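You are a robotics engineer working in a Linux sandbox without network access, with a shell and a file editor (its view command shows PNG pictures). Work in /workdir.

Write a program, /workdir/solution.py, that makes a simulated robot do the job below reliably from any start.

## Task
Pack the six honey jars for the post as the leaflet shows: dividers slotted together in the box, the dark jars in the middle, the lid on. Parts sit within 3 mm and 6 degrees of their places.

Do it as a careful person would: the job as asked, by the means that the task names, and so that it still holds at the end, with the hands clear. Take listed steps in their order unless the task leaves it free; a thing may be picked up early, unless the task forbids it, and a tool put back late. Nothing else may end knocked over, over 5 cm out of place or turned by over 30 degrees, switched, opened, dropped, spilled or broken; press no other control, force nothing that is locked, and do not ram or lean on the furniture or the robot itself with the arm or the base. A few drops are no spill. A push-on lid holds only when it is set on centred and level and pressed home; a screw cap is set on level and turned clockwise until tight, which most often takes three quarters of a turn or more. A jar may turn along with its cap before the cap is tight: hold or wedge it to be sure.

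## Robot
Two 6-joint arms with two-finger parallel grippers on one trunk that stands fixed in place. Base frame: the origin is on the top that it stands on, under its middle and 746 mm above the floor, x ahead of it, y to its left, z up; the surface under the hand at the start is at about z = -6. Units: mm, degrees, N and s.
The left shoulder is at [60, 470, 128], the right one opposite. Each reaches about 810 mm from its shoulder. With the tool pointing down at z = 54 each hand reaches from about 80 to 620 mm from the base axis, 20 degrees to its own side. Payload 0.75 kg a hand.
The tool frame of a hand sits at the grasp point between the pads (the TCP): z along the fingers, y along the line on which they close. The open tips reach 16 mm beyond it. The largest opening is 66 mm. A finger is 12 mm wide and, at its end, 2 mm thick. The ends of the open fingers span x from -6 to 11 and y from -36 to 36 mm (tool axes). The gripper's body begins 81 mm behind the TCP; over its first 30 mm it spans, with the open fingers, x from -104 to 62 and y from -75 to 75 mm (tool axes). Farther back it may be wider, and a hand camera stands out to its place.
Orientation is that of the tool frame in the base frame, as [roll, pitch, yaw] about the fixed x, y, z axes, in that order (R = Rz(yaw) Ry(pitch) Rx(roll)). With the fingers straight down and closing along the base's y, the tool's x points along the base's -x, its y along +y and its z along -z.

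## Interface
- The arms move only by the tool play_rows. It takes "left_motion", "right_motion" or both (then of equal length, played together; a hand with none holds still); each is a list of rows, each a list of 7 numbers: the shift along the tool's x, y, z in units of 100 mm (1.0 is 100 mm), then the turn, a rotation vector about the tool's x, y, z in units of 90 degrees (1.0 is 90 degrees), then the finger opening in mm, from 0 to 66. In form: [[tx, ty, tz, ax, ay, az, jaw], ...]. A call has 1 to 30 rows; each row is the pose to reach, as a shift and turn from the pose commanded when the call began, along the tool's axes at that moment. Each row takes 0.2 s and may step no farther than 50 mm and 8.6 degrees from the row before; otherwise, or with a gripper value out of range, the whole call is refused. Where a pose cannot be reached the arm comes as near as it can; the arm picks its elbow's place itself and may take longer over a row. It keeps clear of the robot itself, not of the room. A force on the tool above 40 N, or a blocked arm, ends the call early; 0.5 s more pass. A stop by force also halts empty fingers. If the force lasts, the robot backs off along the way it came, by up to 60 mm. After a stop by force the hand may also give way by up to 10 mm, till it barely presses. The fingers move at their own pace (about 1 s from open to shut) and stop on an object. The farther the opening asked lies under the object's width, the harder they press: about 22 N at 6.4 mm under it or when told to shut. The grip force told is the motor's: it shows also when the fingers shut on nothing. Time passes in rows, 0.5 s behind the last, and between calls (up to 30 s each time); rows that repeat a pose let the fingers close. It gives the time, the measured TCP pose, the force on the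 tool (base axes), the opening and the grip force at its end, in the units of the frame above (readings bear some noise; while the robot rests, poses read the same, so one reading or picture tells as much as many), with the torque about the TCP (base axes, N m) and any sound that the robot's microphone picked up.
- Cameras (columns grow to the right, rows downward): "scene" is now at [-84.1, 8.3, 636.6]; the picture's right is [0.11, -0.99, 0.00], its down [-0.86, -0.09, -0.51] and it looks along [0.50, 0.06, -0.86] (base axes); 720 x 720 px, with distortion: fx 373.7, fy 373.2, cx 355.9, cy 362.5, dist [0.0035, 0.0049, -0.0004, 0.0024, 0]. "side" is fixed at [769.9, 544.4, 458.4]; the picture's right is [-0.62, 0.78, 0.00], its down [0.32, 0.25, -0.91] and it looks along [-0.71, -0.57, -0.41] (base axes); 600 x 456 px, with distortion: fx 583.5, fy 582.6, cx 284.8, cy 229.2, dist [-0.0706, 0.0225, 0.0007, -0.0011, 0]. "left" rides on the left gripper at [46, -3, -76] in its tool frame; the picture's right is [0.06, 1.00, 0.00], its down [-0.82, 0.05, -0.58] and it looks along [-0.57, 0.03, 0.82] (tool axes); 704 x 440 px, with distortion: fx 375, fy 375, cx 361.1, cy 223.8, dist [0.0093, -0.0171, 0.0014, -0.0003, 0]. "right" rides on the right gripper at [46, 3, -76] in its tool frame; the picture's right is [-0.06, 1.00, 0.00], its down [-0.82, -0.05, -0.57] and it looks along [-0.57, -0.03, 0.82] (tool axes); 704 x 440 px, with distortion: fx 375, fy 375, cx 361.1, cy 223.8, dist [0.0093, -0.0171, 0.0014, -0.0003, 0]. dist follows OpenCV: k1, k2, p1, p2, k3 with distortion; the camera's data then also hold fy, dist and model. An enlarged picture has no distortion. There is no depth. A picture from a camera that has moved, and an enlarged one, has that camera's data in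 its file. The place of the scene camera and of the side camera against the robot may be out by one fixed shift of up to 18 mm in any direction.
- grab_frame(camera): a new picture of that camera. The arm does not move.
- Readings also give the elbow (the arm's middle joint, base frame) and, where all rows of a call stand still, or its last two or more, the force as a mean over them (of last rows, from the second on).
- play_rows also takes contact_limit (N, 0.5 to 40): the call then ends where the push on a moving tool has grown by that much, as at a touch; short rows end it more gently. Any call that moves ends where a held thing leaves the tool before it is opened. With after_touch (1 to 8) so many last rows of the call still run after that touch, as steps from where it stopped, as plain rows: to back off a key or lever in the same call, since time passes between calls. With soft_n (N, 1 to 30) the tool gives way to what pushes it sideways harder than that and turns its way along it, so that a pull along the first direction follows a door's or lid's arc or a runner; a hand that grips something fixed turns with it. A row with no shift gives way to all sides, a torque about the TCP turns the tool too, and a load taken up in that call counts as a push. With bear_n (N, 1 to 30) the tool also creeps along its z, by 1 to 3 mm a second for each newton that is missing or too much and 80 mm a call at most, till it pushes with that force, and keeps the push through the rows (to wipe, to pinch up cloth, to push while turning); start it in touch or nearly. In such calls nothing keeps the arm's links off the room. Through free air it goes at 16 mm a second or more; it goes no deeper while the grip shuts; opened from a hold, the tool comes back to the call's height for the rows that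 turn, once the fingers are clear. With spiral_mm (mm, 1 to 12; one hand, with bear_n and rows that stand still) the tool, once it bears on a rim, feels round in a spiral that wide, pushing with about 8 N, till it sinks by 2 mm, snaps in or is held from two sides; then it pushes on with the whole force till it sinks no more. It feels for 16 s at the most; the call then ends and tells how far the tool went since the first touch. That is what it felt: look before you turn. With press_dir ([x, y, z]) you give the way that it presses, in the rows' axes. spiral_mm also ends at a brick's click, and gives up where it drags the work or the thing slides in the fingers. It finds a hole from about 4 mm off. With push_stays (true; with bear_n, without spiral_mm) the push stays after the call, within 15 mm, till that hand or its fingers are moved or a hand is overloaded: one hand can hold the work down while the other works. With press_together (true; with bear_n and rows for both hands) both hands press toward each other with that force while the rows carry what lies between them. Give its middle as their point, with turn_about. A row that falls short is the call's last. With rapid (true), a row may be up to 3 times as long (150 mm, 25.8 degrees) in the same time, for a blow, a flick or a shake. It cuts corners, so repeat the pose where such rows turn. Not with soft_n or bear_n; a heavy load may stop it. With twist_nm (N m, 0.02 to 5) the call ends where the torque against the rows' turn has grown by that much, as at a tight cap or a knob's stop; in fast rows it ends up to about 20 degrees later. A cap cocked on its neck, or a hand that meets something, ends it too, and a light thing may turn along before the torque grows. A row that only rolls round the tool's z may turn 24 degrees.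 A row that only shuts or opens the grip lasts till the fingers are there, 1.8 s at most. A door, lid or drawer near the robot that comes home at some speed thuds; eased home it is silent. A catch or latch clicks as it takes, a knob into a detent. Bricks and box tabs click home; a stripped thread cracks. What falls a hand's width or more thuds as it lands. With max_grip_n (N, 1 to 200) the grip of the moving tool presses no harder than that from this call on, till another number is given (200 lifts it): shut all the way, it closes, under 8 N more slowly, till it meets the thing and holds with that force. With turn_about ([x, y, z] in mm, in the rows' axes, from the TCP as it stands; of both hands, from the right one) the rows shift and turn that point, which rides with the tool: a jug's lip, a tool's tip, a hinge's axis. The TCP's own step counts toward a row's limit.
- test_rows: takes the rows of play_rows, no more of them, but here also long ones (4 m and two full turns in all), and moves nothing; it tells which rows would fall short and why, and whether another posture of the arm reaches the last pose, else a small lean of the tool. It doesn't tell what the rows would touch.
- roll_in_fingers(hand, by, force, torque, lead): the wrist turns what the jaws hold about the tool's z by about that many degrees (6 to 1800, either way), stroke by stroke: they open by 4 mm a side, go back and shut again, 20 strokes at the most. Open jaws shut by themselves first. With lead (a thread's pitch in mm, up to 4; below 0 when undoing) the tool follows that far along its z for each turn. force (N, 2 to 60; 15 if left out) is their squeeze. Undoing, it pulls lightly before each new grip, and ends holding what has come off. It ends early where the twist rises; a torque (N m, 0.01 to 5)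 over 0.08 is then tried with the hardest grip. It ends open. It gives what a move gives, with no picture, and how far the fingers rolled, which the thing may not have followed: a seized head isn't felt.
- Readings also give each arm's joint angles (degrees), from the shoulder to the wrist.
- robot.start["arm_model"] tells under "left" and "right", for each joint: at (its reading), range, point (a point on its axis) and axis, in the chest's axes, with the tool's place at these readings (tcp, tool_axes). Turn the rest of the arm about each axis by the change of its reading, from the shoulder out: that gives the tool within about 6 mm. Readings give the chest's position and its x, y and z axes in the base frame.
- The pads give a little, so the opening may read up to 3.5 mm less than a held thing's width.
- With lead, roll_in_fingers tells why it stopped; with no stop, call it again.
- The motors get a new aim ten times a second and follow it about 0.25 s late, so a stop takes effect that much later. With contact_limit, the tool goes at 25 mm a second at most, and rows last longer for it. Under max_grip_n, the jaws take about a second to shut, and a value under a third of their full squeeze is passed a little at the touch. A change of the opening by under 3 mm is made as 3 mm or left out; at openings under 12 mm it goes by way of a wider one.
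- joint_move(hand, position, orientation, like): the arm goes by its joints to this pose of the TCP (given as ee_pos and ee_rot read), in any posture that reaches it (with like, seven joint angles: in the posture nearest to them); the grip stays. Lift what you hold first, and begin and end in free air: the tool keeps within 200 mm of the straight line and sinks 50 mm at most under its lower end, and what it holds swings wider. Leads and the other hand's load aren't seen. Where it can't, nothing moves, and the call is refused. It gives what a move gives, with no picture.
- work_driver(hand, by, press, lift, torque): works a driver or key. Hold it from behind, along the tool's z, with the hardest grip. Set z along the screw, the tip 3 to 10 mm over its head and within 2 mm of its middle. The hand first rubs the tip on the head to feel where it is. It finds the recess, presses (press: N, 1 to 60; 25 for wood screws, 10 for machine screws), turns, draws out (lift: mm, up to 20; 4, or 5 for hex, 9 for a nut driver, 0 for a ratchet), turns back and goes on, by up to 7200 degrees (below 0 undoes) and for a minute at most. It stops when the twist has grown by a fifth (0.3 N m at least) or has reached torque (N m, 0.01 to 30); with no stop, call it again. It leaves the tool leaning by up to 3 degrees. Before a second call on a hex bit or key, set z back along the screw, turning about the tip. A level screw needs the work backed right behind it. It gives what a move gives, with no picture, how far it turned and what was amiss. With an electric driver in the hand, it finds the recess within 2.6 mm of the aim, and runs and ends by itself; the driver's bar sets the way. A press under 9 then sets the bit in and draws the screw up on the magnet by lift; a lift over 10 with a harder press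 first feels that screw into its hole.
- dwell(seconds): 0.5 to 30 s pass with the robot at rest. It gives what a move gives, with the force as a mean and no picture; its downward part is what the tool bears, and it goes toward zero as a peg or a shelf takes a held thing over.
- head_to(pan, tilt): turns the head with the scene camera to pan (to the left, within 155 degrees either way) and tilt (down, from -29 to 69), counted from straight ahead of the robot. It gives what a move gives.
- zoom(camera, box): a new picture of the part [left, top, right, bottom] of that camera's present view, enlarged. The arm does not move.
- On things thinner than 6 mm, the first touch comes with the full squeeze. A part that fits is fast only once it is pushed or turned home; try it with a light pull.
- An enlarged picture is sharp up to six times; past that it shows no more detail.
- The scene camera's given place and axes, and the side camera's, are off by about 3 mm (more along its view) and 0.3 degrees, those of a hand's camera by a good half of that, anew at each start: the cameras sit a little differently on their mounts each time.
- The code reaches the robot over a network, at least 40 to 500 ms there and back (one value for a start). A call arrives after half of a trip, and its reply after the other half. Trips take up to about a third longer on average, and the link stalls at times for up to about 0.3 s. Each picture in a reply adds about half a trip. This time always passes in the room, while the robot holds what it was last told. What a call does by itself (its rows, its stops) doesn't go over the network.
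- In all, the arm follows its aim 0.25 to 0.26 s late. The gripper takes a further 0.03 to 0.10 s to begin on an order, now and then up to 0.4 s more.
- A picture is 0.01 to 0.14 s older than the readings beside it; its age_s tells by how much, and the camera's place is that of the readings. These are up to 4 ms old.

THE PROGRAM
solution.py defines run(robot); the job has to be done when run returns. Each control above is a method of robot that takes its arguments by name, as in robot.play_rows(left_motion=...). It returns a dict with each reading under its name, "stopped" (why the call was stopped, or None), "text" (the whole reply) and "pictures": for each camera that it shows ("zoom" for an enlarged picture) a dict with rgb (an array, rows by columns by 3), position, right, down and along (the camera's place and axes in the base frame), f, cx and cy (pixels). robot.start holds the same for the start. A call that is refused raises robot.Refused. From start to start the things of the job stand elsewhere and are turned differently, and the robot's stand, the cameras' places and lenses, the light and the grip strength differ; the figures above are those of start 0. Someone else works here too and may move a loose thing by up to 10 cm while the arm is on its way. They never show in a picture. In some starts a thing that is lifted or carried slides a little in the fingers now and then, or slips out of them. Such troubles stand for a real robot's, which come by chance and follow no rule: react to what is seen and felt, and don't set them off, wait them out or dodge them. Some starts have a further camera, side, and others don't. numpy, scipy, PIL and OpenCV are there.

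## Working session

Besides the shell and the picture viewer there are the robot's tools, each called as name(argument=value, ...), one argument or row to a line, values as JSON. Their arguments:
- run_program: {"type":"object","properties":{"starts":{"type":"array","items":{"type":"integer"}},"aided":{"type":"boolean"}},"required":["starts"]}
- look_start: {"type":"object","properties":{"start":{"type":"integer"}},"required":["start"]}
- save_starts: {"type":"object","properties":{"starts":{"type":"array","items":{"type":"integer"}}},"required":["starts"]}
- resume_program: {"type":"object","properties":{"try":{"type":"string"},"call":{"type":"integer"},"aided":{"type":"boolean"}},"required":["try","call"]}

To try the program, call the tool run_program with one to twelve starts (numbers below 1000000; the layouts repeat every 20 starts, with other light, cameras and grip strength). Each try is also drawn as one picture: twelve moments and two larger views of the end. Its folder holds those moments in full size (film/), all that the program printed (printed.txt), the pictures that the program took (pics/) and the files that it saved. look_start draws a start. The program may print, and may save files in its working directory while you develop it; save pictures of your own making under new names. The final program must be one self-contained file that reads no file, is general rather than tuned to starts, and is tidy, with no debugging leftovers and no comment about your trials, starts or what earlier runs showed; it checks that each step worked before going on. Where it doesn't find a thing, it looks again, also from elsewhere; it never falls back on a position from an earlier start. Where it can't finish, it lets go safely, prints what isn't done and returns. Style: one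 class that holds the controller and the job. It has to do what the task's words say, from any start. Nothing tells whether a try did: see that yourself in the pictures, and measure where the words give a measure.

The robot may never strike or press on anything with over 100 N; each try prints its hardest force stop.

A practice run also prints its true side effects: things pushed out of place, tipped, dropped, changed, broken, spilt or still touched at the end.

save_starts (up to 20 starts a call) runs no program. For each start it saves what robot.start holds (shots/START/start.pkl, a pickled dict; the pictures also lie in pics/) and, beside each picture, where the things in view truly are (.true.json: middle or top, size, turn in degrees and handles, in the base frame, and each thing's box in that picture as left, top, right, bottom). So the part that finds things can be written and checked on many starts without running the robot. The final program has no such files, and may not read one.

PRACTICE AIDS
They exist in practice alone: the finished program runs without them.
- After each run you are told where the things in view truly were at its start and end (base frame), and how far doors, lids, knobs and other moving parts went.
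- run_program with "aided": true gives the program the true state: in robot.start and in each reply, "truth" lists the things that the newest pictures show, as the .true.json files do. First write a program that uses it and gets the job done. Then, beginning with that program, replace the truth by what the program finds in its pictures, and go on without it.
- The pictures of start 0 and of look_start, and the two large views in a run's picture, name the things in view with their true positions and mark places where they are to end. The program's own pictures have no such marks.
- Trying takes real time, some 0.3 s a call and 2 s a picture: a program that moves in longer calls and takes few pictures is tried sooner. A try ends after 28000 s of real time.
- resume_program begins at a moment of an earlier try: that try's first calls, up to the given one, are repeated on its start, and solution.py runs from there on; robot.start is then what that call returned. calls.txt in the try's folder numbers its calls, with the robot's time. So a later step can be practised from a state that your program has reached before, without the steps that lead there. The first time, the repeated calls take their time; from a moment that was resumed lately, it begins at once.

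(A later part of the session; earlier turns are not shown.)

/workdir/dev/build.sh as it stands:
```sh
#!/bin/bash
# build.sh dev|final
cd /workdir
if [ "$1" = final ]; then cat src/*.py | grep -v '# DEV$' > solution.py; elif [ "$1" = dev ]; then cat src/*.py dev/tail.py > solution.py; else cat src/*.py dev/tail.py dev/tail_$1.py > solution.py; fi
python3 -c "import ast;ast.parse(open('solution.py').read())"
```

```bash
cd /workdir && grep -n "plan\|PRINT\|!!\|=====\|held\|truth.*\(light\|lid\)" runs/036_start65/log.txt | cut -c1-200 | tail -42
```

```text
5:[1] truth ('green box lid', 292.0, 258.0, 39.0, -83.0, 0)
6:[1] truth ('light honey jar', 216.0, 73.0, 30.0, 102.0, 0)
7:[1] truth ('light honey jar', 209.0, -42.0, 30.0, -94.0, 0)
8:[1] truth ('light honey jar', 168.0, 52.0, 30.0, 136.0, 0)
9:[1] truth ('light honey jar', 18.0, -76.0, 15.0, -51.0, 90)
73:[7 810] ===== light jar 4
74:[7 810] plan light jar 4 73.16 15.57 7.60 right set down 58.40 45.00 [ 6.72 0. 64.6 ] [124. 23.64 113.75 -53.04 65.18 111.72] [107.95 24.32 102.33 -8.58 97.67 -9.78]
79:[9 820] plan light jar 4 72.53 14.89 7.64 right set down 58.40 45.00 [ 6.72 0. 64.6 ] [123.22 25.36 112. -60.86 66.2 106.73] [107.64 26.52 99.85 -16.69 99.91 -14.19]
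80:[10] !! None {'right hand out of reach, approached as far as the arm can': "row 11 (row 11: the arm would meet the robot's body; short by 14.0 mm and 5.0 degrees)"}
81:PRINT Setback: the right hand falls short
116:[17 831] ===== light jar 4
319:[219 831] plan light jar 4 117.33 46.59 20.73 right set down 47.40 55.00 [-5.69 0. 65.82] [ 114.81 10.02 138.14 -107. 28.55 -7.73] [132.77 14.68 126.82 -55.51 79.24 141.22]
330:[229] !! stopped in row 9 (right hand): the held thing left the tool; the commanded pose is now the measured one {'stopped in row 9 (right hand)': 'the held thing left the tool; the commanded pose
331:PRINT Setback: stopped in row 9 (right hand): the held thing left the tool; the commanded pose is now the measured one
332:[230] truth ('light honey jar', 31.0, -149.0, 16.0, 112.0, 90)
381:[240 910] ===== light jar 4
406:[264 910] plan light jar 4 73.27 13.56 9.70 right set down 58.40 55.00 [ 7.41 0. 63.36] [120.87 18.75 117.1 -42.46 70.35 109.44] [128.38 33.94 92.98 -26.5 107.32 -22.24]
422:[280] truth ('light honey jar', -67.0, -200.0, 26.0, -140.0, 0)
458:[287 958] ===== light jar 4
459:[287 958] plan light jar 4 0.16 0.07 0.09 right insert 58.40 0.00 [ 1.5 0. 68. ] [115.51 -0.25 124.92 -7.05 57.79 6.64] [68.1 32.61 74.89 -7.09 74.4 -3.71]
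471:[296] !! stopped in row 6 (right hand): the held thing left the tool; the commanded pose is now the measured one {'stopped in row 6 (right hand)': 'the held thing left the tool; the commanded pose
472:PRINT Setback: stopped in row 6 (right hand): the held thing left the tool; the commanded pose is now the measured one
473:[297] truth ('light honey jar', -62.0, -200.0, 26.0, -139.0, 0)
514:[306 984] ===== light jar 4
519:[310 984] plan light jar 4 0.17 0.07 0.09 right insert 58.40 0.00 [ 1.5 0. 68. ] [114.7 -0.73 125.49 -6.94 57.6 5.52] [68.08 32.52 75.04 -7.02 74.22 -3.79]
531:[321] truth ('light honey jar', 255.0, -22.0, 107.0, -176.0, 0)
535:[324] truth ('light honey jar', 256.0, -22.0, 72.0, -176.0, 0)
542:[328] truth ('light honey jar', 256.0, -22.0, 60.0, -176.0, 1)
546:[331] truth ('light honey jar', 257.0, -22.0, 34.0, -176.0, 0)
555:[336] truth ('light honey jar', 257.0, -21.0, 30.0, -176.0, 0)
556:[337] truth ('light honey jar', 168.0, 53.0, 30.0, 136.0, 0)
562:[341] truth ('light honey jar', 258.0, -21.0, 30.0, -176.0, 0)
600:[346 1031] ===== lid on top
601:[346 1031] plan lid on top 0.57 0.46 0.10 left insert 24.00 0.00 [ 1.5 0. 73. ] [ 43.95 -0.83 122. -0.19 59.25 -39.38] [72.71 27.33 77.81 -0.16 75.15 5.4 ]
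605:[348 1036] plan lid on top 0.59 0.53 0.06 left insert 24.00 0.00 [ 1.5 0. 73. ] [ 42.36 0.63 120.85 -2. 59.46 -46.24] [71.46 27.86 77.63 -1.95 75.3 -1.11]
615:[357] truth ('green box lid', 214.0, 16.0, 114.0, -67.0, 1)
619:[360] truth ('green box lid', 213.0, 16.0, 76.0, -67.0, 1)
626:[364] truth ('green box lid', 212.0, 16.0, 63.0, -67.0, 2)
630:[367] truth ('green box lid', 213.0, 17.0, 59.0, -67.0, 1)
641:[373] truth ('green box lid', 213.0, 15.0, 55.0, -67.0, 0)
653:PRINT The jars are packed and the lid is on.
```

resume_program(
  try="035_start70",
  call=199,
  aided=true,
)

```text
start 70: the program ran to its end; ended at 608 s after 232 calls; force stops 0; side effects: none; picture: runs/037_start70/film.png
truly, at the start (base frame, mm): honey gift box middle [239.0, 17.0, 10.0], turned -156.0 degrees; long card divider middle [294.0, 232.0, 16.0], turned -95.0 degrees; short card divider middle [194.0, 241.0, 16.0], turned -95.0 degrees; short card divider middle [244.0, 237.0, 16.0], turned -95.0 degrees; green box lid middle [381.0, 225.0, 37.0], turned -95.0 degrees; light honey jar middle [253.0, -168.0, 31.0], turned 17.0 degrees; light honey jar middle [195.0, -258.0, 31.0], turned 97.0 degrees; light honey jar middle [348.0, -158.0, 31.0], turned 97.0 degrees; light honey jar middle [276.0, -248.0, 31.0], turned 97.0 degrees; dark honey jar middle [185.0, -176.0, 31.0], turned 97.0 degrees; dark honey jar middle [368.0, -277.0, 31.0], turned 1.0 degrees; jar board middle [271.0, -208.0, -6.0], turned -83.0 degrees; divider board middle [299.0, 232.0, 0.0], turned -95.0 degrees; honey pack leaflet middle [558.0, 11.0, 123.0], turned -95.0 degrees; small orange t-shirt middle [490.0, -418.0, 25.0], its own corners (two of the hem, then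 the upper outer ends) [[479.0, -461.0, -9.0], [464.0, -409.0, -8.0], [490.0, -302.0, -9.0], [544.0, -462.0, -9.0]], the middle of its top edge [493.0, -388.0, 46.0], 18% lying open
truly, at the end (base frame, mm): honey gift box middle [239.0, 18.0, 10.0], turned -156.0 degrees; long card divider middle [239.0, 19.0, 12.0], turned -156.0 degrees; short card divider middle [262.0, 29.0, 12.0], turned -66.0 degrees; short card divider middle [215.0, 8.0, 12.0], turned -65.0 degrees; green box lid middle [240.0, 18.0, 53.0], turned -156.0 degrees; light honey jar middle [297.0, 15.0, 27.0], turned 26.0 degrees; light honey jar middle [182.0, 21.0, 27.0], turned 106.0 degrees; light honey jar middle [204.0, -27.0, 27.0], turned 122.0 degrees; light honey jar middle [277.0, 64.0, 27.0], turned 138.0 degrees; dark honey jar middle [227.0, 42.0, 27.0], turned 104.0 degrees; dark honey jar middle [249.0, -5.0, 27.0], turned -55.0 degrees; divider board middle [299.0, 232.0, 0.0], turned -95.0 degrees; jar board middle [271.0, -208.0, -6.0], turned -83.0 degrees; small orange t-shirt middle [490.0, -418.0, 25.0], its own corners (two of the hem, then the upper outer ends) [[479.0, -461.0, -9.0], [464.0, -409.0, -8.0], [490.0, -302.0, -9.0], [544.0, -462.0, -9.0]], the middle of its top edge [493.0, -388.0, 46.0], 18% lying open
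The jars are packed and the lid is on.
real 443 cpu 43
```

```bash
cd /workdir && cat src/*.py > dev/old/v19.py && dev/build.sh final && wc -l solution.py && awk 'length>120' solution.py; python3 dev/unused.py; grep -n "self.log\|DEV\|truth\|open(\|pickle" solution.py; python3 -m pyflakes solution.py 2>&1 | head; sed -n 1,150p src/10_shapes.py
```

```text
1628 solution.py
once ['__init__']
solve unused {'self'}
long measure 50
long fit 38
field unused jacobian 873
field unused place 873
field unused weight 873
76 [False, True, True, False, True, False] --------------------- geometry
224 [False, True, True, False, True, False] ----------------------- shapes
501 [False, False, True, False, True, False] -------------------- arm model
612 [False, False, True, False, True, False] ----------------------- motion
748 [False, False, True, False, True, False] --- fitting shapes to pictures
916 [False, False, True, False, True, False] --------------------- pictures
1000 [False, False, True, False, True, False] --------------- finding things
1239 [False, False, True, False, True, False] ------- looking with the hands
1311 [False, False, True, False, True, False] --------------------- planning
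1413 [False, False, True, False, True, False] --------------- handling parts
1535 [False, False, True, False, True, False] ---------------------- the job
python3.13: No module named pyflakes
# ---------------------------------------------------------------- shapes

def edge(start, end, face, other, crease, outline, radius=0.0, spacing=7.0):
    """Samples along the straight edge between two faces, given by their normals.

    `crease` is the contrast of `face` against `other`, and `outline` the contrast of the
    part against its background; None leaves that case out. A row holds the point, half
    the sample's length, both normals, both contrasts and the radius of the rounding.
    """
    start, end = np.array(start, float), np.array(end, float)
    count = max(1, round(np.linalg.norm(end - start) / spacing))
    half = (end - start) / count / 2
    contrasts = [np.full(3, np.nan) if c is None else c for c in (crease, outline)]
    return [np.concatenate([start + (2 * i + 1) * half, half, face, other, *contrasts, [radius]])
            for i in range(count)]


def compass(count):
    angles = np.arange(count) * 2 * np.pi / count
    return np.c_[np.cos(angles), np.sin(angles), np.zeros(count)]


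def ring(height, radius, slopes, crease, outline, rounding=0.0):
    """Samples round a circular edge; `slopes` are the elevations of its faces' normals."""
    rows = []
    for out in compass(40):
        point, half = out * radius + Z * height, np.cross(Z, out) * 1.2
        face, other = (out * np.cos(s) + Z * np.sin(s) for s in np.radians(slopes))
        rows += edge(point - half, point + half, face, other, crease, outline, rounding)
    return rows


def block_edges(length, width, height, outline, radius=0.0, spacing=7.0):
    rows = []
    for along, out, a, b in ((X, Y, length / 2, width / 2), (Y, X, width / 2, length / 2)):
        for s in (1, -1):
            p, q = s * b * out - (a - 3) * along, s * b * out + (a - 3) * along
            rows += edge(p + Z * height, q + Z * height, Z, s * out, BRIGHTER, outline, radius, spacing)
            rows += edge(p, q, -Z, s * out, None, outline, radius, spacing)
    for sx in (1, -1):
        for sy in (1, -1):
            corner = np.array([sx * length / 2, sy * width / 2, 0])
            rows += edge(corner + Z * 3, corner + Z * (height - 3), sx * X, sy * Y, None, outline, radius, spacing)
    return rows


def block(length, width, bottom, top, x=0.0, y=0.0):
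    return (np.array([x - length / 2, y - width / 2, bottom]),
            np.array([x + length / 2, y + width / 2, top]))


def border(length, width, height):
    """Points round a level rectangle."""
    steps = np.linspace(-0.5, 0.5, 6)[:-1]
    half = [[t * length, -width / 2] for t in steps] + [[length / 2, t * width] for t in steps]
    return np.array([[s * x, s * y, height] for x, y in half for s in (1, -1)])


def patch(points, colour, normals=Z, present=True):
    """Surface points that show a colour (or, with `present` false, must not show it)."""
    return SimpleNamespace(points=points, normals=np.broadcast_to(normals, points.shape), colour=colour,
                           present=present)


def shape(rows, height=0.0, blocks=(), patches=(), flanks=()):
    """A part's looks: `blocks` fill it, to hide what is behind; `flanks` are cylinder sides."""
    edges, middle = np.array(rows), Z * height / 2
    return SimpleNamespace(edges=edges, middle=middle, radius=np.linalg.norm(edges[:, :3] - middle, axis=1).max(),
                           blocks=blocks, patches=patches, flanks=flanks)


def box_shape():
    rows = block_edges(BOX_L, BOX_W, BOX_H, WARMER, 0.6)
    blocks = [block(BOX_L, BOX_W, 0, FLOOR)]
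    thick = WALL + LINER
    for s in (1, -1):
        blocks.append(block(BOX_L, thick, 0, BOX_H, y=s * (BOX_W - thick) / 2))
        blocks.append(block(thick, BOX_W, 0, BOX_H, x=s * (BOX_L - thick) / 2))
        for along, out, reach, depth, grooves in (
                (X, s * Y, BOX_L / 2 - thick, BOX_W / 2 - thick, (-PITCH / 2, PITCH / 2)),
                (Y, s * X, BOX_W / 2 - thick, BOX_L / 2 - thick, (0.0,))):
            top = out * depth + Z * BOX_H
            stops = (-reach, *grooves, reach)
            for a, b in zip(stops, stops[1:]):
                rows += edge(top + along * (a + 5), top + along * (b - 5), Z, -out, BRIGHTER, BRIGHTER, 1.2, 10)
            for groove in grooves:
                for side in (1, -1):
                    lip = top + along * (groove + side * GROOVE / 2)
                    rows += edge(lip + out, lip + out * 3, Z, -side * along, BRIGHTER, BRIGHTER, 1.2, 1)
                    rows += edge(lip - Z * 4, lip - Z * 32, -out, -side * along, BRIGHTER, BRIGHTER, 1.2)
    patches = [patch(border(BOX_L - 8, BOX_W - 8, BOX_H), "card"),
               patch(border(BOX_L + 28, BOX_W + 28, BOX_H / 2), "card", present=False)]
    return shape(rows, BOX_H, blocks, patches)


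def card_shape(length, slots, slots_up):
    """A divider: plates with cut corners, joined over half their height between them."""
    def across(x, z, face, other, crease, outline):
        return edge([x, -1, z], [x, 1, z], face, other, crease, outline, spacing=0.7)

    rows = []
    stops = [-length / 2, *(slot + s * GROOVE / 2 for slot in slots for s in (-1, 1)), length / 2]
    for a, b in zip(stops[::2], stops[1::2]):
        for s in (1, -1):
            y = s * CARD_T / 2
            rows += edge([a + 3, y, CARD_H], [b - 3, y, CARD_H], Z, s * Y, BRIGHTER, UNLIKE, spacing=5)
            rows += edge([a + 3, y, 0], [b - 3, y, 0], -Z, s * Y, None, UNLIKE)
        for x, s in ((a, -1), (b, 1)):
            chamfer, end = unit(Z + s * X), abs(x) == length / 2
            low, high = (0, CARD_H) if end else (CARD_H / 2, CARD_H) if slots_up else (0, CARD_H / 2)
            for y in (CARD_T / 2, -CARD_T / 2):
                rows += edge([x, y, low + 3], [x, y, high - 3], s * X, np.sign(y) * Y, None, UNLIKE, spacing=6)
            if end or slots_up:
                rows += across(x - 2 * s, CARD_H, Z, chamfer, None, UNLIKE)
                rows += across(x, CARD_H - 2, chamfer, s * X, BRIGHTER, UNLIKE)
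            else:
                rows += across(x - 2 * s, CARD_H, Z, chamfer, BRIGHTER, BRIGHTER)
                rows += across(x, CARD_H, Z, -s * X, BRIGHTER, BRIGHTER)
    return shape(rows, CARD_H, [block(length, CARD_T, 0, CARD_H)])


def lid_shape():
    rows = block_edges(LID_L, LID_W, LID_H, GREENER, 0.6)
    for s in (1, -1):
        y = s * FIN_T / 2
        rows += edge([-30, y, FIN_TOP], [30, y, FIN_TOP], Z, s * Y, BRIGHTER, None)
    patches = [patch(border(LID_L - 10, LID_W - 10, LID_H), "green"),
               patch(border(LID_L + 40, LID_W + 40, LID_H / 2), "green", present=False)]
    return shape(rows, FIN_TOP, [block(LID_L, LID_W, 0, LID_H), block(FIN_L, FIN_T, LID_H, FIN_TOP)], patches)


def jar_shape(cap, honey, against_label):
    rows = ring(JAR_H, CAP_R, (90, 0), None, UNLIKE, 1.2) + ring(JAR_H - CAP_H, CAP_R, (-90, 0), None, UNLIKE)
    rows += ring(34, JAR_R, (2, -2), against_label, None) + ring(14, JAR_R, (-2, 2), against_label, None)
    flanks = [(CAP_R, z) for z in (56, 59, 62)] + [(JAR_R, z) for z in range(10, 40, 5)]
    blocks = [block(a * r, b * r, 0, top) for r, top in ((JAR_R, 44), (CAP_R, JAR_H))
              for a, b in ((1.84, 0.76), (1.41, 1.41), (0.76, 1.84))]
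    out = compass(12)
    patches = [patch(np.vstack([out * 14 + Z * JAR_H, out * CAP_R + Z * 60]), cap, np.vstack([[Z] * 12, out])),
               patch(out * JAR_R + Z * 24, "label", out),
               patch(np.vstack([out * JAR_R + Z * 42, out * JAR_R + Z * 7]), honey, np.vstack([out, out]))]
    return shape(rows, JAR_H, blocks, patches, flanks)


def board_shape():
    patches = [patch(border(BOARD_L - 12, BOARD_W - 12, BOARD_T), "wood"),
               patch(border(BOARD_L - 12, BOARD_W - 12, BOARD_T), "grey", present=False),
               patch(border(BOARD_L + 14, BOARD_W + 14, BOARD_T), "wood", present=False)]
    return shape(block_edges(BOARD_L, BOARD_W, BOARD_T, WARMER, 1.0, 14), patches=patches)
```

run_program(
  starts=[300,301,302,303,304,305,306,307,308,309,310,311],
)

```text
start 300: the program ran to its end; ended at 478 s after 414 calls; force stops 0; side effects: none; picture: runs/038_start300/film.png
truly, at the start (base frame, mm): honey gift box middle [169.0, 65.0, 11.0], turned 94.0 degrees; long card divider middle [264.0, 277.0, 17.0], turned -91.0 degrees; short card divider middle [164.0, 278.0, 17.0], turned -91.0 degrees; short card divider middle [214.0, 278.0, 17.0], turned -91.0 degrees; green box lid middle [352.0, 276.0, 37.0], turned -91.0 degrees; light honey jar middle [237.0, -133.0, 32.0], turned 89.0 degrees; light honey jar middle [154.0, -214.0, 32.0], turned 89.0 degrees; light honey jar middle [319.0, -134.0, 32.0], turned 89.0 degrees; light honey jar middle [236.0, -215.0, 32.0], turned 89.0 degrees; dark honey jar middle [155.0, -132.0, 32.0], turned 89.0 degrees; dark honey jar middle [304.0, -247.0, 32.0], turned 46.0 degrees; jar board middle [236.0, -174.0, -5.0], turned -91.0 degrees; honey pack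 leaflet middle [518.0, 30.0, 123.0], turned -93.0 degrees; divider board middle [269.0, 277.0, 1.0], turned -91.0 degrees; small orange t-shirt middle [464.0, -401.0, 25.0], its own corners (two of the hem, then the upper outer ends) [[454.0, -444.0, -8.0], [437.0, -393.0, -7.0], [461.0, -285.0, -8.0], [519.0, -444.0, -8.0]], the middle of its top edge [466.0, -371.0, 47.0], 18% lying open
truly, at the end (base frame, mm): honey gift box middle [167.0, 66.0, 11.0], turned 94.0 degrees; long card divider middle [167.0, 66.0, 13.0], turned -86.0 degrees; short card divider middle [165.0, 93.0, 13.0], turned 4.0 degrees; short card divider middle [169.0, 41.0, 13.0], turned 4.0 degrees; green box lid middle [167.0, 66.0, 53.0], turned -86.0 degrees; light honey jar middle [146.0, 11.0, 28.0], turned 109.0 degrees; light honey jar middle [196.0, 17.0, 28.0], turned 62.0 degrees; light honey jar middle [138.0, 115.0, 28.0], turned 153.0 degrees; light honey jar middle [190.0, 119.0, 28.0], turned 124.0 degrees; dark honey jar middle [191.0, 69.0, 28.0], turned 62.0 degrees; dark honey jar middle [142.0, 63.0, 28.0], turned 82.0 degrees; divider board middle [268.0, 278.0, 1.0], turned -91.0 degrees; small orange t-shirt middle [464.0, -401.0, 25.0], its own corners (two of the hem, then the upper outer ends) [[454.0, -444.0, -8.0], [437.0, -393.0, -7.0], [461.0, -285.0, -8.0], [519.0, -444.0, -8.0]], the middle of its top edge [466.0, -371.0, 47.0], 18% lying open; jar board middle [236.0, -174.0, -5.0], turned -91.0 degrees
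The jars are packed and the lid is on.

start 301: the program ran to its end; ended at 505 s after 409 calls; force stops 0; side effects: none; picture: runs/038_start301/film.png
truly, at the start (base frame, mm): honey gift box middle [264.0, -32.0, 15.0], turned 144.0 degrees; long card divider middle [270.0, 198.0, 21.0], turned -91.0 degrees; short card divider middle [170.0, 199.0, 21.0], turned -91.0 degrees; short card divider middle [220.0, 199.0, 21.0], turned -91.0 degrees; green box lid middle [358.0, 197.0, 42.0], turned -91.0 degrees; light honey jar middle [272.0, -209.0, 36.0], turned 96.0 degrees; light honey jar middle [212.0, -305.0, 36.0], turned -149.0 degrees; light honey jar middle [353.0, -201.0, 36.0], turned 96.0 degrees; light honey jar middle [280.0, -291.0, 36.0], turned 96.0 degrees; dark honey jar middle [194.0, -193.0, 36.0], turned 130.0 degrees; dark honey jar middle [372.0, -308.0, 36.0], turned -93.0 degrees; divider board middle [275.0, 198.0, 5.0], turned -91.0 degrees; jar board middle [276.0, -250.0, -1.0], turned -84.0 degrees; honey pack leaflet middle [549.0, -6.0, 128.0], turned -93.0 degrees; small orange t-shirt middle [499.0, -470.0, 27.0], its own corners (two of the hem, then the upper outer ends) [[578.0, -468.0, -3.0], [506.0, -474.0, -3.0], [454.0, -370.0, -3.0], [551.0, -549.0, -4.0]], the middle of its top edge [416.0, -444.0, 0.0], 20% lying open
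truly, at the end (base frame, mm): honey gift box middle [264.0, -30.0, 15.0], turned 144.0 degrees; long card divider middle [265.0, -29.0, 17.0], turned -36.0 degrees; short card divider middle [243.0, -14.0, 17.0], turned -126.0 degrees; short card divider middle [286.0, -44.0, 17.0], turned -125.0 degrees; green box lid middle [264.0, -30.0, 58.0], turned -36.0 degrees; light honey jar middle [322.0, -39.0, 32.0], turned 118.0 degrees; light honey jar middle [291.0, -81.0, 32.0], turned -110.0 degrees; light honey jar middle [207.0, -20.0, 32.0], turned 150.0 degrees; light honey jar middle [238.0, 22.0, 32.0], turned 150.0 degrees; dark honey jar middle [280.0, -10.0, 32.0], turned 142.0 degrees; dark honey jar middle [249.0, -52.0, 32.0], turned -55.0 degrees; jar board middle [276.0, -250.0, -1.0], turned -84.0 degrees; divider board middle [274.0, 198.0, 5.0], turned -91.0 degrees; small orange t-shirt middle [499.0, -470.0, 27.0], its own corners (two of the hem, then the upper outer ends) [[578.0, -468.0, -3.0], [506.0, -474.0, -3.0], [454.0, -370.0, -3.0], [551.0, -549.0, -4.0]], the middle of its top edge [416.0, -444.0, 0.0], 20% lying open
The jars are packed and the lid is on.

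start 302: the program ran to its end; ended at 530 s after 411 calls; force stops 0; side effects: none; picture: runs/038_start302/film.png
truly, at the start (base frame, mm): honey gift box middle [234.0, -11.0, 12.0], turned -169.0 degrees; long card divider middle [239.0, 235.0, 18.0], turned -92.0 degrees; short card divider middle [140.0, 238.0, 18.0], turned -92.0 degrees; short card divider middle [189.0, 237.0, 18.0], turned -92.0 degrees; green box lid middle [327.0, 232.0, 39.0], turned -92.0 degrees; light honey jar middle [273.0, -166.0, 33.0], turned 101.0 degrees; light honey jar middle [209.0, -262.0, 33.0], turned 101.0 degrees; light honey jar middle [354.0, -150.0, 33.0], turned 101.0 degrees; light honey jar middle [289.0, -246.0, 33.0], turned 101.0 degrees; dark honey jar middle [202.0, -167.0, 33.0], turned -96.0 degrees; dark honey jar middle [370.0, -230.0, 33.0], turned 101.0 degrees; honey pack leaflet middle [534.0, 43.0, 125.0], turned -87.0 degrees; jar board middle [281.0, -206.0, -4.0], turned -79.0 degrees; divider board middle [244.0, 235.0, 2.0], turned -92.0 degrees; small orange t-shirt middle [527.0, -391.0, 27.0], its own corners (two of the hem, then the upper outer ends) [[522.0, -435.0, -6.0], [499.0, -386.0, -6.0], [511.0, -276.0, -7.0], [586.0, -428.0, -7.0]], the middle of its top edge [525.0, -361.0, 48.0], 18% lying open
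truly, at the end (base frame, mm): honey gift box middle [233.0, -7.0, 12.0], turned -169.0 degrees; long card divider middle [232.0, -6.0, 14.0], turned 11.0 degrees; short card divider middle [258.0, -1.0, 14.0], turned -79.0 degrees; short card divider middle [207.0, -11.0, 14.0], turned -78.0 degrees; green box lid middle [233.0, -8.0, 55.0], turned 11.0 degrees; light honey jar middle [178.0, 7.0, 29.0], turned 109.0 degrees; light honey jar middle [288.0, -22.0, 29.0], turned 96.0 degrees; light honey jar middle [280.0, 29.0, 29.0], turned 97.0 degrees; light honey jar middle [188.0, -43.0, 29.0], turned 127.0 degrees; dark honey jar middle [237.0, -33.0, 29.0], turned -99.0 degrees; dark honey jar middle [229.0, 20.0, 29.0], turned 128.0 degrees; divider board middle [244.0, 235.0, 2.0], turned -92.0 degrees; jar board middle [281.0, -206.0, -4.0], turned -79.0 degrees; small orange t-shirt middle [527.0, -391.0, 27.0], its own corners (two of the hem, then the upper outer ends) [[522.0, -435.0, -6.0], [499.0, -386.0, -6.0], [511.0, -276.0, -7.0], [586.0, -428.0, -7.0]], the middle of its top edge [525.0, -361.0, 48.0], 18% lying open
Setback: stopped in row 6 (right hand): the held thing left the tool; the commanded pose is now the measured one
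The jars are packed and the lid is on.

start 303: the program ran to its end; ended at 545 s after 400 calls; force stops 0; side effects: none; picture: runs/038_start303/film.png
truly, at the start (base frame, mm): honey gift box middle [168.0, 11.0, 11.0], turned -72.0 degrees; long card divider middle [169.0, 250.0, 17.0], turned -94.0 degrees; short card divider middle [69.0, 257.0, 17.0], turned -94.0 degrees; short card divider middle [119.0, 253.0, 17.0], turned -94.0 degrees; green box lid middle [256.0, 243.0, 38.0], turned -94.0 degrees; light honey jar middle [184.0, -144.0, 32.0], turned 91.0 degrees; light honey jar middle [103.0, -227.0, 32.0], turned 91.0 degrees; light honey jar middle [266.0, -143.0, 32.0], turned 91.0 degrees; light honey jar middle [185.0, -226.0, 32.0], turned 91.0 degrees; dark honey jar middle [102.0, -145.0, 32.0], turned 91.0 degrees; dark honey jar middle [256.0, -232.0, 32.0], turned -16.0 degrees; honey pack leaflet middle [452.0, 32.0, 124.0], turned -89.0 degrees; small orange t-shirt middle [435.0, -377.0, 23.0], its own corners (two of the hem, then the upper outer ends) [[356.0, -383.0, -7.0], [428.0, -373.0, -8.0], [485.0, -475.0, -8.0], [379.0, -301.0, -8.0]], the middle of its top edge [519.0, -399.0, -4.0], 21% lying open; jar board middle [184.0, -185.0, -5.0], turned -89.0 degrees; divider board middle [174.0, 249.0, 1.0], turned -94.0 degrees
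truly, at the end (base frame, mm): honey gift box middle [167.0, 13.0, 11.0], turned -72.0 degrees; long card divider middle [167.0, 13.0, 13.0], turned -72.0 degrees; short card divider middle [158.0, 39.0, 13.0], turned 18.0 degrees; short card divider middle [175.0, -11.0, 13.0], turned 18.0 degrees; green box lid middle [166.0, 13.0, 54.0], turned -72.0 degrees; light honey jar middle [158.0, -44.0, 28.0], turned 109.0 degrees; light honey jar middle [205.0, -28.0, 28.0], turned 78.0 degrees; light honey jar middle [126.0, 55.0, 28.0], turned 109.0 degrees; light honey jar middle [176.0, 72.0, 28.0], turned 49.0 degrees; dark honey jar middle [142.0, 4.0, 28.0], turned 95.0 degrees; dark honey jar middle [190.0, 21.0, 28.0], turned 9.0 degrees; divider board middle [174.0, 249.0, 1.0], turned -94.0 degrees; small orange t-shirt middle [435.0, -377.0, 23.0], its own corners (two of the hem, then the upper outer ends) [[356.0, -383.0, -7.0], [428.0, -373.0, -8.0], [485.0, -475.0, -8.0], [379.0, -301.0, -8.0]], the middle of its top edge [519.0, -399.0, -4.0], 21% lying open; jar board middle [184.0, -185.0, -5.0], turned -89.0 degrees; honey pack leaflet middle [452.0, 32.0, 124.0], turned -89.0 degrees
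Setback: stopped in row 5 (right hand): the held thing left the tool; the commanded pose is now the measured one
The jars are packed and the lid is on.

start 304: the program ran to its end; ended at 613 s after 390 calls; force stops 0; side effects: none; picture: runs/038_start304/film.png
truly, at the start (base frame, mm): honey gift box middle [233.0, 52.0, 13.0], turned -96.0 degrees; long card divider middle [283.0, 256.0, 19.0], turned -94.0 degrees; short card divider middle [183.0, 263.0, 19.0], turned -94.0 degrees; short card divider middle [233.0, 259.0, 19.0], turned -94.0 degrees; green box lid middle [371.0, 250.0, 39.0], turned -94.0 degrees; light honey jar middle [276.0, -124.0, 34.0], turned 95.0 degrees; light honey jar middle [201.0, -213.0, 34.0], turned 95.0 degrees; light honey jar middle [358.0, -117.0, 34.0], turned 95.0 degrees; light honey jar middle [283.0, -206.0, 34.0], turned 95.0 degrees; dark honey jar middle [194.0, -131.0, 34.0], turned 95.0 degrees; dark honey jar middle [358.0, -228.0, 34.0], turned -94.0 degrees; divider board middle [288.0, 256.0, 3.0], turned -94.0 degrees; honey pack leaflet middle [542.0, 47.0, 125.0], turned -93.0 degrees; jar board middle [279.0, -165.0, -3.0], turned -85.0 degrees; small orange t-shirt middle [499.0, -399.0, 27.0], its own corners (two of the hem, then the upper outer ends) [[490.0, -443.0, -6.0], [473.0, -392.0, -5.0], [496.0, -283.0, -6.0], [555.0, -442.0, -6.0]], the middle of its top edge [501.0, -370.0, 49.0], 18% lying open
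truly, at the end (base frame, mm): honey gift box middle [233.0, 53.0, 13.0], turned -96.0 degrees; long card divider middle [234.0, 52.0, 15.0], turned -96.0 degrees; short card divider middle [236.0, 79.0, 15.0], turned -6.0 degrees; short card divider middle [231.0, 27.0, 15.0], turned -5.0 degrees; green box lid middle [233.0, 52.0, 55.0], turned -96.0 degrees; light honey jar middle [254.0, -2.0, 30.0], turned 73.0 degrees; light honey jar middle [203.0, 4.0, 30.0], turned 104.0 degrees; light honey jar middle [265.0, 102.0, 30.0], turned 178.0 degrees; light honey jar middle [213.0, 108.0, 30.0], turned 74.0 degrees; dark honey jar middle [207.0, 54.0, 30.0], turned 105.0 degrees; dark honey jar middle [258.0, 50.0, 30.0], turned -86.0 degrees; divider board middle [287.0, 256.0, 3.0], turned -94.0 degrees; small orange t-shirt middle [499.0, -399.0, 27.0], its own corners (two of the hem, then the upper outer ends) [[490.0, -443.0, -6.0], [473.0, -392.0, -5.0], [496.0, -283.0, -6.0], [555.0, -442.0, -6.0]], the middle of its top edge [501.0, -370.0, 49.0], 18% lying open; jar board middle [279.0, -165.0, -3.0], turned -85.0 degrees
The jars are packed and the lid is on.

start 305: the program ran to its end; ended at 564 s after 431 calls; force stops 0; side effects: none; picture: runs/038_start305/film.png
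truly, at the start (base frame, mm): honey gift box middle [212.0, 14.0, 11.0], turned 113.0 degrees; long card divider middle [205.0, 248.0, 17.0], turned -83.0 degrees; short card divider middle [106.0, 236.0, 17.0], turned -83.0 degrees; short card divider middle [155.0, 242.0, 17.0], turned -83.0 degrees; green box lid middle [292.0, 258.0, 37.0], turned -83.0 degrees; light honey jar middle [216.0, -193.0, 32.0], turned 95.0 degrees; light honey jar middle [141.0, -281.0, 32.0], turned 95.0 degrees; light honey jar middle [298.0, -186.0, 32.0], turned 95.0 degrees; light honey jar middle [223.0, -274.0, 32.0], turned 95.0 degrees; dark honey jar middle [151.0, -192.0, 32.0], turned 107.0 degrees; dark honey jar middle [305.0, -268.0, 32.0], turned 95.0 degrees; honey pack leaflet middle [490.0, 39.0, 123.0], turned -89.0 degrees; jar board middle [219.0, -234.0, -5.0], turned -85.0 degrees; small orange t-shirt middle [467.0, -405.0, 25.0], its own corners (two of the hem, then the upper outer ends) [[474.0, -361.0, -8.0], [494.0, -411.0, -8.0], [478.0, -520.0, -8.0], [409.0, -366.0, -9.0]], the middle of its top edge [467.0, -434.0, 47.0], 18% lying open; divider board middle [210.0, 249.0, 1.0], turned -83.0 degrees
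truly, at the end (base frame, mm): honey gift box middle [212.0, 14.0, 10.0], turned 113.0 degrees; long card divider middle [212.0, 14.0, 12.0], turned -67.0 degrees; short card divider middle [202.0, 38.0, 12.0], turned 23.0 degrees; short card divider middle [222.0, -10.0, 12.0], turned 24.0 degrees; green box lid middle [212.0, 14.0, 53.0], turned -67.0 degrees; light honey jar middle [210.0, -42.0, 27.0], turned 103.0 degrees; light honey jar middle [216.0, 72.0, 27.0], turned 147.0 degrees; light honey jar middle [257.0, -23.0, 27.0], turned 123.0 degrees; light honey jar middle [168.0, 52.0, 27.0], turned 119.0 degrees; dark honey jar middle [235.0, 24.0, 27.0], turned 103.0 degrees; dark honey jar middle [188.0, 1.0, 27.0], turned 121.0 degrees; jar board middle [219.0, -234.0, -5.0], turned -85.0 degrees; divider board middle [210.0, 249.0, 1.0], turned -83.0 degrees; small orange t-shirt middle [467.0, -405.0, 25.0], its own corners (two of the hem, then the upper outer ends) [[474.0, -361.0, -8.0], [494.0, -411.0, -8.0], [478.0, -520.0, -8.0], [409.0, -366.0, -9.0]], the middle of its top edge [467.0, -434.0, 47.0], 18% lying open
Setback: stopped in row 5 (right hand): the held thing left the tool; the commanded pose is now the measured one
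Setback: stopped in row 4 (right hand): the held thing left the tool; the commanded pose is now the measured one
The jars are packed and the lid is on.

start 306: the program ran to its end; ended at 757 s after 564 calls; force stops 0; side effects: none; picture: runs/038_start306/film.png
truly, at the start (base frame, mm): honey gift box middle [171.0, 37.0, 16.0], turned -85.0 degrees; long card divider middle [221.0, 248.0, 22.0], turned -93.0 degrees; short card divider middle [121.0, 252.0, 22.0], turned -93.0 degrees; short card divider middle [171.0, 250.0, 22.0], turned -93.0 degrees; green box lid middle [309.0, 243.0, 43.0], turned -93.0 degrees; light honey jar middle [250.0, -152.0, 37.0], turned 84.0 degrees; light honey jar middle [160.0, -225.0, 37.0], turned 84.0 degrees; light honey jar middle [331.0, -160.0, 37.0], turned 84.0 degrees; light honey jar middle [241.0, -233.0, 37.0], turned 84.0 degrees; dark honey jar middle [180.0, -130.0, 37.0], turned -78.0 degrees; dark honey jar middle [309.0, -338.0, 19.0], turned -5.0 degrees; honey pack leaflet middle [500.0, 1.0, 129.0], turned -91.0 degrees; jar board middle [245.0, -193.0, 0.0], turned -96.0 degrees; small orange t-shirt middle [472.0, -395.0, 31.0], its own corners (two of the hem, then the upper outer ends) [[480.0, -352.0, -2.0], [499.0, -402.0, -2.0], [481.0, -511.0, -3.0], [415.0, -355.0, -3.0]], the middle of its top edge [472.0, -425.0, 53.0], 18% lying open; divider board middle [226.0, 247.0, 6.0], turned -93.0 degrees
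truly, at the end (base frame, mm): honey gift box middle [170.0, 40.0, 16.0], turned -85.0 degrees; long card divider middle [170.0, 40.0, 18.0], turned -86.0 degrees; short card divider middle [169.0, 66.0, 18.0], turned 5.0 degrees; short card divider middle [172.0, 15.0, 18.0], turned 5.0 degrees; green box lid middle [170.0, 40.0, 59.0], turned -85.0 degrees; light honey jar middle [149.0, -14.0, 33.0], turned 105.0 degrees; light honey jar middle [199.0, -9.0, 33.0], turned 73.0 degrees; light honey jar middle [140.0, 91.0, 33.0], turned 119.0 degrees; light honey jar middle [192.0, 93.0, 33.0], turned 179.0 degrees; dark honey jar middle [146.0, 38.0, 33.0], turned -73.0 degrees; dark honey jar middle [195.0, 43.0, 33.0], turned 18.0 degrees; divider board middle [225.0, 248.0, 6.0], turned -93.0 degrees; small orange t-shirt middle [472.0, -395.0, 31.0], its own corners (two of the hem, then the upper outer ends) [[480.0, -352.0, -2.0], [499.0, -402.0, -2.0], [481.0, -511.0, -3.0], [415.0, -355.0, -3.0]], the middle of its top edge [472.0, -425.0, 53.0], 18% lying open; jar board middle [245.0, -193.0, 0.0], turned -96.0 degrees
Setback: stopped in row 6 (right hand): the held thing left the tool; the commanded pose is now the measured one
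Setback: the dark jar is no longer where it was seen
The jars are packed and the lid is on.

start 307: the program ran to its end; ended at 500 s after 391 calls; force stops 0; side effects: none; picture: runs/038_start307/film.png
truly, at the start (base frame, mm): honey gift box middle [298.0, -58.0, 16.0], turned 89.0 degrees; long card divider middle [297.0, 207.0, 22.0], turned -83.0 degrees; short card divider middle [197.0, 195.0, 22.0], turned -83.0 degrees; short card divider middle [247.0, 201.0, 22.0], turned -83.0 degrees; green box lid middle [384.0, 218.0, 42.0], turned -83.0 degrees; light honey jar middle [319.0, -218.0, 37.0], turned 92.0 degrees; light honey jar middle [240.0, -303.0, 37.0], turned 92.0 degrees; light honey jar middle [401.0, -215.0, 37.0], turned 92.0 degrees; light honey jar middle [321.0, -300.0, 37.0], turned 92.0 degrees; dark honey jar middle [237.0, -221.0, 37.0], turned 92.0 degrees; dark honey jar middle [413.0, -324.0, 37.0], turned -19.0 degrees; honey pack leaflet middle [571.0, -29.0, 128.0], turned -90.0 degrees; divider board middle [301.0, 208.0, 6.0], turned -83.0 degrees; jar board middle [320.0, -259.0, 0.0], turned -88.0 degrees; small orange t-shirt middle [538.0, -449.0, 28.0], its own corners (two of the hem, then the upper outer ends) [[617.0, -446.0, -3.0], [545.0, -453.0, -3.0], [490.0, -350.0, -3.0], [592.0, -527.0, -3.0]], the middle of its top edge [455.0, -426.0, 1.0], 20% lying open
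truly, at the end (base frame, mm): honey gift box middle [298.0, -57.0, 16.0], turned 89.0 degrees; long card divider middle [298.0, -57.0, 18.0], turned 88.0 degrees; short card divider middle [299.0, -31.0, 18.0], turned -1.0 degrees; short card divider middle [297.0, -83.0, 18.0], turned 178.0 degrees; green box lid middle [299.0, -57.0, 58.0], turned -92.0 degrees; light honey jar middle [325.0, -5.0, 33.0], turned 91.0 degrees; light honey jar middle [323.0, -110.0, 33.0], turned 91.0 degrees; light honey jar middle [273.0, -4.0, 33.0], turned 120.0 degrees; light honey jar middle [272.0, -108.0, 33.0], turned 120.0 degrees; dark honey jar middle [272.0, -55.0, 33.0], turned 90.0 degrees; dark honey jar middle [324.0, -56.0, 33.0], turned -8.0 degrees; jar board middle [320.0, -259.0, 0.0], turned -88.0 degrees; divider board middle [301.0, 208.0, 6.0], turned -83.0 degrees; small orange t-shirt middle [538.0, -449.0, 28.0], its own corners (two of the hem, then the upper outer ends) [[617.0, -446.0, -3.0], [545.0, -453.0, -3.0], [490.0, -350.0, -3.0], [592.0, -527.0, -3.0]], the middle of its top edge [455.0, -426.0, 1.0], 20% lying open; right window handle middle [160.0, 674.0, 532.0], turned to 0.0 degrees (shut 0.0, open 90.0)
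truly, parts that move: right window handle turns from 0 (shut) to 90 (open) degrees: 0 at the start, 0 to 0 on the way, 0 at the end
The jars are packed and the lid is on.

start 308: the program ran to its end; ended at 482 s after 373 calls; force stops 0; side effects: none; picture: runs/038_start308/film.png
truly, at the start (base frame, mm): honey gift box middle [132.0, -6.0, 18.0], turned 92.0 degrees; long card divider middle [191.0, 225.0, 24.0], turned -91.0 degrees; short card divider middle [92.0, 228.0, 24.0], turned -91.0 degrees; short card divider middle [142.0, 226.0, 24.0], turned -91.0 degrees; green box lid middle [279.0, 223.0, 45.0], turned -91.0 degrees; light honey jar middle [207.0, -188.0, 39.0], turned 84.0 degrees; light honey jar middle [117.0, -261.0, 39.0], turned 84.0 degrees; light honey jar middle [289.0, -196.0, 39.0], turned 84.0 degrees; light honey jar middle [198.0, -269.0, 39.0], turned 84.0 degrees; dark honey jar middle [126.0, -179.0, 39.0], turned 84.0 degrees; dark honey jar middle [259.0, -302.0, 39.0], turned 84.0 degrees; honey pack leaflet middle [458.0, -24.0, 131.0], turned -89.0 degrees; divider board middle [196.0, 225.0, 8.0], turned -91.0 degrees; jar board middle [203.0, -229.0, 2.0], turned -96.0 degrees; small orange t-shirt middle [434.0, -451.0, 33.0], its own corners (two of the hem, then the upper outer ends) [[427.0, -494.0, 0.0], [406.0, -444.0, 0.0], [423.0, -335.0, -1.0], [491.0, -490.0, -1.0]], the middle of its top edge [434.0, -421.0, 55.0], 18% lying open
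truly, at the end (base frame, mm): honey gift box middle [132.0, -7.0, 18.0], turned 92.0 degrees; long card divider middle [132.0, -7.0, 20.0], turned -88.0 degrees; short card divider middle [132.0, 19.0, 20.0], turned 2.0 degrees; short card divider middle [133.0, -32.0, 20.0], turned 2.0 degrees; green box lid middle [133.0, -8.0, 61.0], turned -88.0 degrees; light honey jar middle [109.0, -60.0, 35.0], turned 131.0 degrees; light honey jar middle [161.0, -58.0, 35.0], turned 57.0 degrees; light honey jar middle [156.0, 45.0, 35.0], turned 86.0 degrees; light honey jar middle [105.0, 43.0, 35.0], turned 87.0 degrees; dark honey jar middle [106.0, -8.0, 35.0], turned 41.0 degrees; dark honey jar middle [157.0, -5.0, 35.0], turned 83.0 degrees; small orange t-shirt middle [434.0, -451.0, 33.0], its own corners (two of the hem, then the upper outer ends) [[427.0, -494.0, 0.0], [406.0, -444.0, 0.0], [423.0, -335.0, -1.0], [491.0, -490.0, -1.0]], the middle of its top edge [434.0, -421.0, 55.0], 18% lying open; jar board middle [203.0, -229.0, 2.0], turned -96.0 degrees; divider board middle [196.0, 225.0, 8.0], turned -91.0 degrees; honey pack leaflet middle [458.0, -24.0, 131.0], turned -89.0 degrees
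The jars are packed and the lid is on.

start 309: the program ran to its end; ended at 462 s after 392 calls; force stops 0; side effects: none; picture: runs/038_start309/film.png
truly, at the start (base frame, mm): honey gift box middle [132.0, 12.0, 16.0], turned 95.0 degrees; long card divider middle [202.0, 234.0, 22.0], turned -93.0 degrees; short card divider middle [103.0, 239.0, 22.0], turned -93.0 degrees; short card divider middle [152.0, 236.0, 22.0], turned -93.0 degrees; green box lid middle [290.0, 230.0, 42.0], turned -93.0 degrees; light honey jar middle [216.0, -193.0, 37.0], turned 90.0 degrees; light honey jar middle [144.0, -285.0, 37.0], turned -91.0 degrees; light honey jar middle [298.0, -193.0, 37.0], turned 90.0 degrees; light honey jar middle [216.0, -275.0, 37.0], turned 90.0 degrees; dark honey jar middle [132.0, -170.0, 37.0], turned 153.0 degrees; dark honey jar middle [278.0, -293.0, 37.0], turned 179.0 degrees; honey pack leaflet middle [478.0, -12.0, 128.0], turned -93.0 degrees; small orange t-shirt middle [428.0, -417.0, 30.0], its own corners (two of the hem, then the upper outer ends) [[438.0, -374.0, -3.0], [455.0, -425.0, -3.0], [433.0, -533.0, -3.0], [373.0, -375.0, -4.0]], the middle of its top edge [427.0, -447.0, 52.0], 18% lying open; divider board middle [207.0, 234.0, 6.0], turned -93.0 degrees; jar board middle [216.0, -234.0, 0.0], turned -90.0 degrees
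truly, at the end (base frame, mm): honey gift box middle [132.0, 13.0, 15.0], turned 95.0 degrees; long card divider middle [132.0, 13.0, 17.0], turned -85.0 degrees; short card divider middle [130.0, 39.0, 17.0], turned 5.0 degrees; short card divider middle [135.0, -12.0, 17.0], turned 5.0 degrees; green box lid middle [132.0, 12.0, 58.0], turned -85.0 degrees; light honey jar middle [161.0, -35.0, 32.0], turned 83.0 degrees; light honey jar middle [109.0, -40.0, 32.0], turned -128.0 degrees; light honey jar middle [101.0, 63.0, 32.0], turned 111.0 degrees; light honey jar middle [153.0, 65.0, 32.0], turned 96.0 degrees; dark honey jar middle [156.0, 17.0, 32.0], turned 127.0 degrees; dark honey jar middle [106.0, 11.0, 32.0], turned -69.0 degrees; small orange t-shirt middle [428.0, -417.0, 30.0], its own corners (two of the hem, then the upper outer ends) [[438.0, -374.0, -3.0], [455.0, -425.0, -3.0], [433.0, -533.0, -3.0], [373.0, -375.0, -4.0]], the middle of its top edge [427.0, -447.0, 52.0], 18% lying open; jar board middle [216.0, -234.0, 0.0], turned -90.0 degrees; divider board middle [207.0, 234.0, 6.0], turned -93.0 degrees
The jars are packed and the lid is on.

start 310: the program ran to its end; ended at 606 s after 423 calls; force stops 0; side effects: none; picture: runs/038_start310/film.png
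truly, at the start (base frame, mm): honey gift box middle [239.0, 17.0, 17.0], turned -156.0 degrees; long card divider middle [294.0, 232.0, 23.0], turned -95.0 degrees; short card divider middle [194.0, 241.0, 23.0], turned -95.0 degrees; short card divider middle [244.0, 237.0, 23.0], turned -95.0 degrees; green box lid middle [381.0, 225.0, 43.0], turned -95.0 degrees; light honey jar middle [253.0, -168.0, 38.0], turned 17.0 degrees; light honey jar middle [195.0, -258.0, 38.0], turned 97.0 degrees; light honey jar middle [348.0, -158.0, 38.0], turned 97.0 degrees; light honey jar middle [276.0, -248.0, 38.0], turned 97.0 degrees; dark honey jar middle [185.0, -176.0, 38.0], turned 97.0 degrees; dark honey jar middle [368.0, -277.0, 38.0], turned 1.0 degrees; jar board middle [271.0, -208.0, 1.0], turned -83.0 degrees; divider board middle [299.0, 232.0, 7.0], turned -95.0 degrees; honey pack leaflet middle [558.0, 11.0, 129.0], turned -95.0 degrees; small orange t-shirt middle [490.0, -418.0, 31.0], its own corners (two of the hem, then the upper outer ends) [[479.0, -461.0, -2.0], [464.0, -409.0, -1.0], [490.0, -302.0, -2.0], [544.0, -462.0, -2.0]], the middle of its top edge [493.0, -388.0, 53.0], 18% lying open
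truly, at the end (base frame, mm): honey gift box middle [239.0, 18.0, 17.0], turned -157.0 degrees; long card divider middle [239.0, 19.0, 19.0], turned -157.0 degrees; short card divider middle [262.0, 29.0, 19.0], turned -67.0 degrees; short card divider middle [214.0, 9.0, 19.0], turned -67.0 degrees; green box lid middle [238.0, 18.0, 59.0], turned -157.0 degrees; light honey jar middle [181.0, 22.0, 34.0], turned 25.0 degrees; light honey jar middle [201.0, -26.0, 34.0], turned 104.0 degrees; light honey jar middle [298.0, 17.0, 34.0], turned 120.0 degrees; light honey jar middle [277.0, 65.0, 34.0], turned 120.0 degrees; dark honey jar middle [228.0, 43.0, 34.0], turned 102.0 degrees; dark honey jar middle [247.0, -6.0, 34.0], turned 34.0 degrees; jar board middle [271.0, -208.0, 1.0], turned -83.0 degrees; divider board middle [298.0, 232.0, 7.0], turned -95.0 degrees; small orange t-shirt middle [490.0, -418.0, 31.0], its own corners (two of the hem, then the upper outer ends) [[479.0, -461.0, -2.0], [464.0, -409.0, -1.0], [490.0, -302.0, -2.0], [544.0, -462.0, -2.0]], the middle of its top edge [493.0, -388.0, 53.0], 18% lying open
Setback: stopped in row 6 (right hand): the held thing left the tool; the commanded pose is now the measured one
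The jars are packed and the lid is on.

start 311: the program ran to its end; ended at 492 s after 423 calls; force stops 0; side effects: none; picture: runs/038_start311/film.png
truly, at the start (base frame, mm): honey gift box middle [254.0, 59.0, 13.0], turned -88.0 degrees; long card divider middle [251.0, 287.0, 19.0], turned -77.0 degrees; short card divider middle [154.0, 265.0, 19.0], turned -77.0 degrees; short card divider middle [203.0, 276.0, 19.0], turned -77.0 degrees; green box lid middle [335.0, 322.0, 39.0], turned -81.0 degrees; light honey jar middle [293.0, -121.0, 34.0], turned 107.0 degrees; light honey jar middle [238.0, -223.0, 34.0], turned 107.0 degrees; light honey jar middle [371.0, -97.0, 34.0], turned 107.0 degrees; light honey jar middle [317.0, -199.0, 34.0], turned 107.0 degrees; dark honey jar middle [214.0, -145.0, 34.0], turned 107.0 degrees; dark honey jar middle [398.0, -195.0, 34.0], turned -50.0 degrees; jar board middle [305.0, -160.0, -3.0], turned -73.0 degrees; honey pack leaflet middle [550.0, 70.0, 125.0], turned -87.0 degrees; divider board middle [256.0, 288.0, 3.0], turned -77.0 degrees; small orange t-shirt middle [543.0, -338.0, 27.0], its own corners (two of the hem, then the upper outer ends) [[547.0, -294.0, -6.0], [570.0, -342.0, -6.0], [559.0, -453.0, -6.0], [483.0, -301.0, -6.0]], the middle of its top edge [544.0, -367.0, 49.0], 18% lying open
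truly, at the end (base frame, mm): honey gift box middle [253.0, 62.0, 13.0], turned -88.0 degrees; long card divider middle [253.0, 62.0, 15.0], turned -88.0 degrees; short card divider middle [251.0, 88.0, 15.0], turned 2.0 degrees; short card divider middle [253.0, 37.0, 15.0], turned 3.0 degrees; green box lid middle [253.0, 61.0, 55.0], turned -88.0 degrees; light honey jar middle [282.0, 12.0, 30.0], turned 96.0 degrees; light honey jar middle [229.0, 9.0, 30.0], turned 110.0 degrees; light honey jar middle [225.0, 112.0, 30.0], turned 169.0 degrees; light honey jar middle [278.0, 115.0, 30.0], turned -146.0 degrees; dark honey jar middle [278.0, 63.0, 30.0], turned 93.0 degrees; dark honey jar middle [228.0, 60.0, 30.0], turned -3.0 degrees; divider board middle [256.0, 288.0, 3.0], turned -77.0 degrees; jar board middle [305.0, -160.0, -3.0], turned -73.0 degrees; small orange t-shirt middle [543.0, -338.0, 27.0], its own corners (two of the hem, then the upper outer ends) [[547.0, -294.0, -6.0], [570.0, -342.0, -6.0], [559.0, -453.0, -6.0], [483.0, -301.0, -6.0]], the middle of its top edge [544.0, -367.0, 49.0], 18% lying open
Setback: stopped in row 6 (right hand): the held thing left the tool; the commanded pose is now the measured one
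The jars are packed and the lid is on.
```

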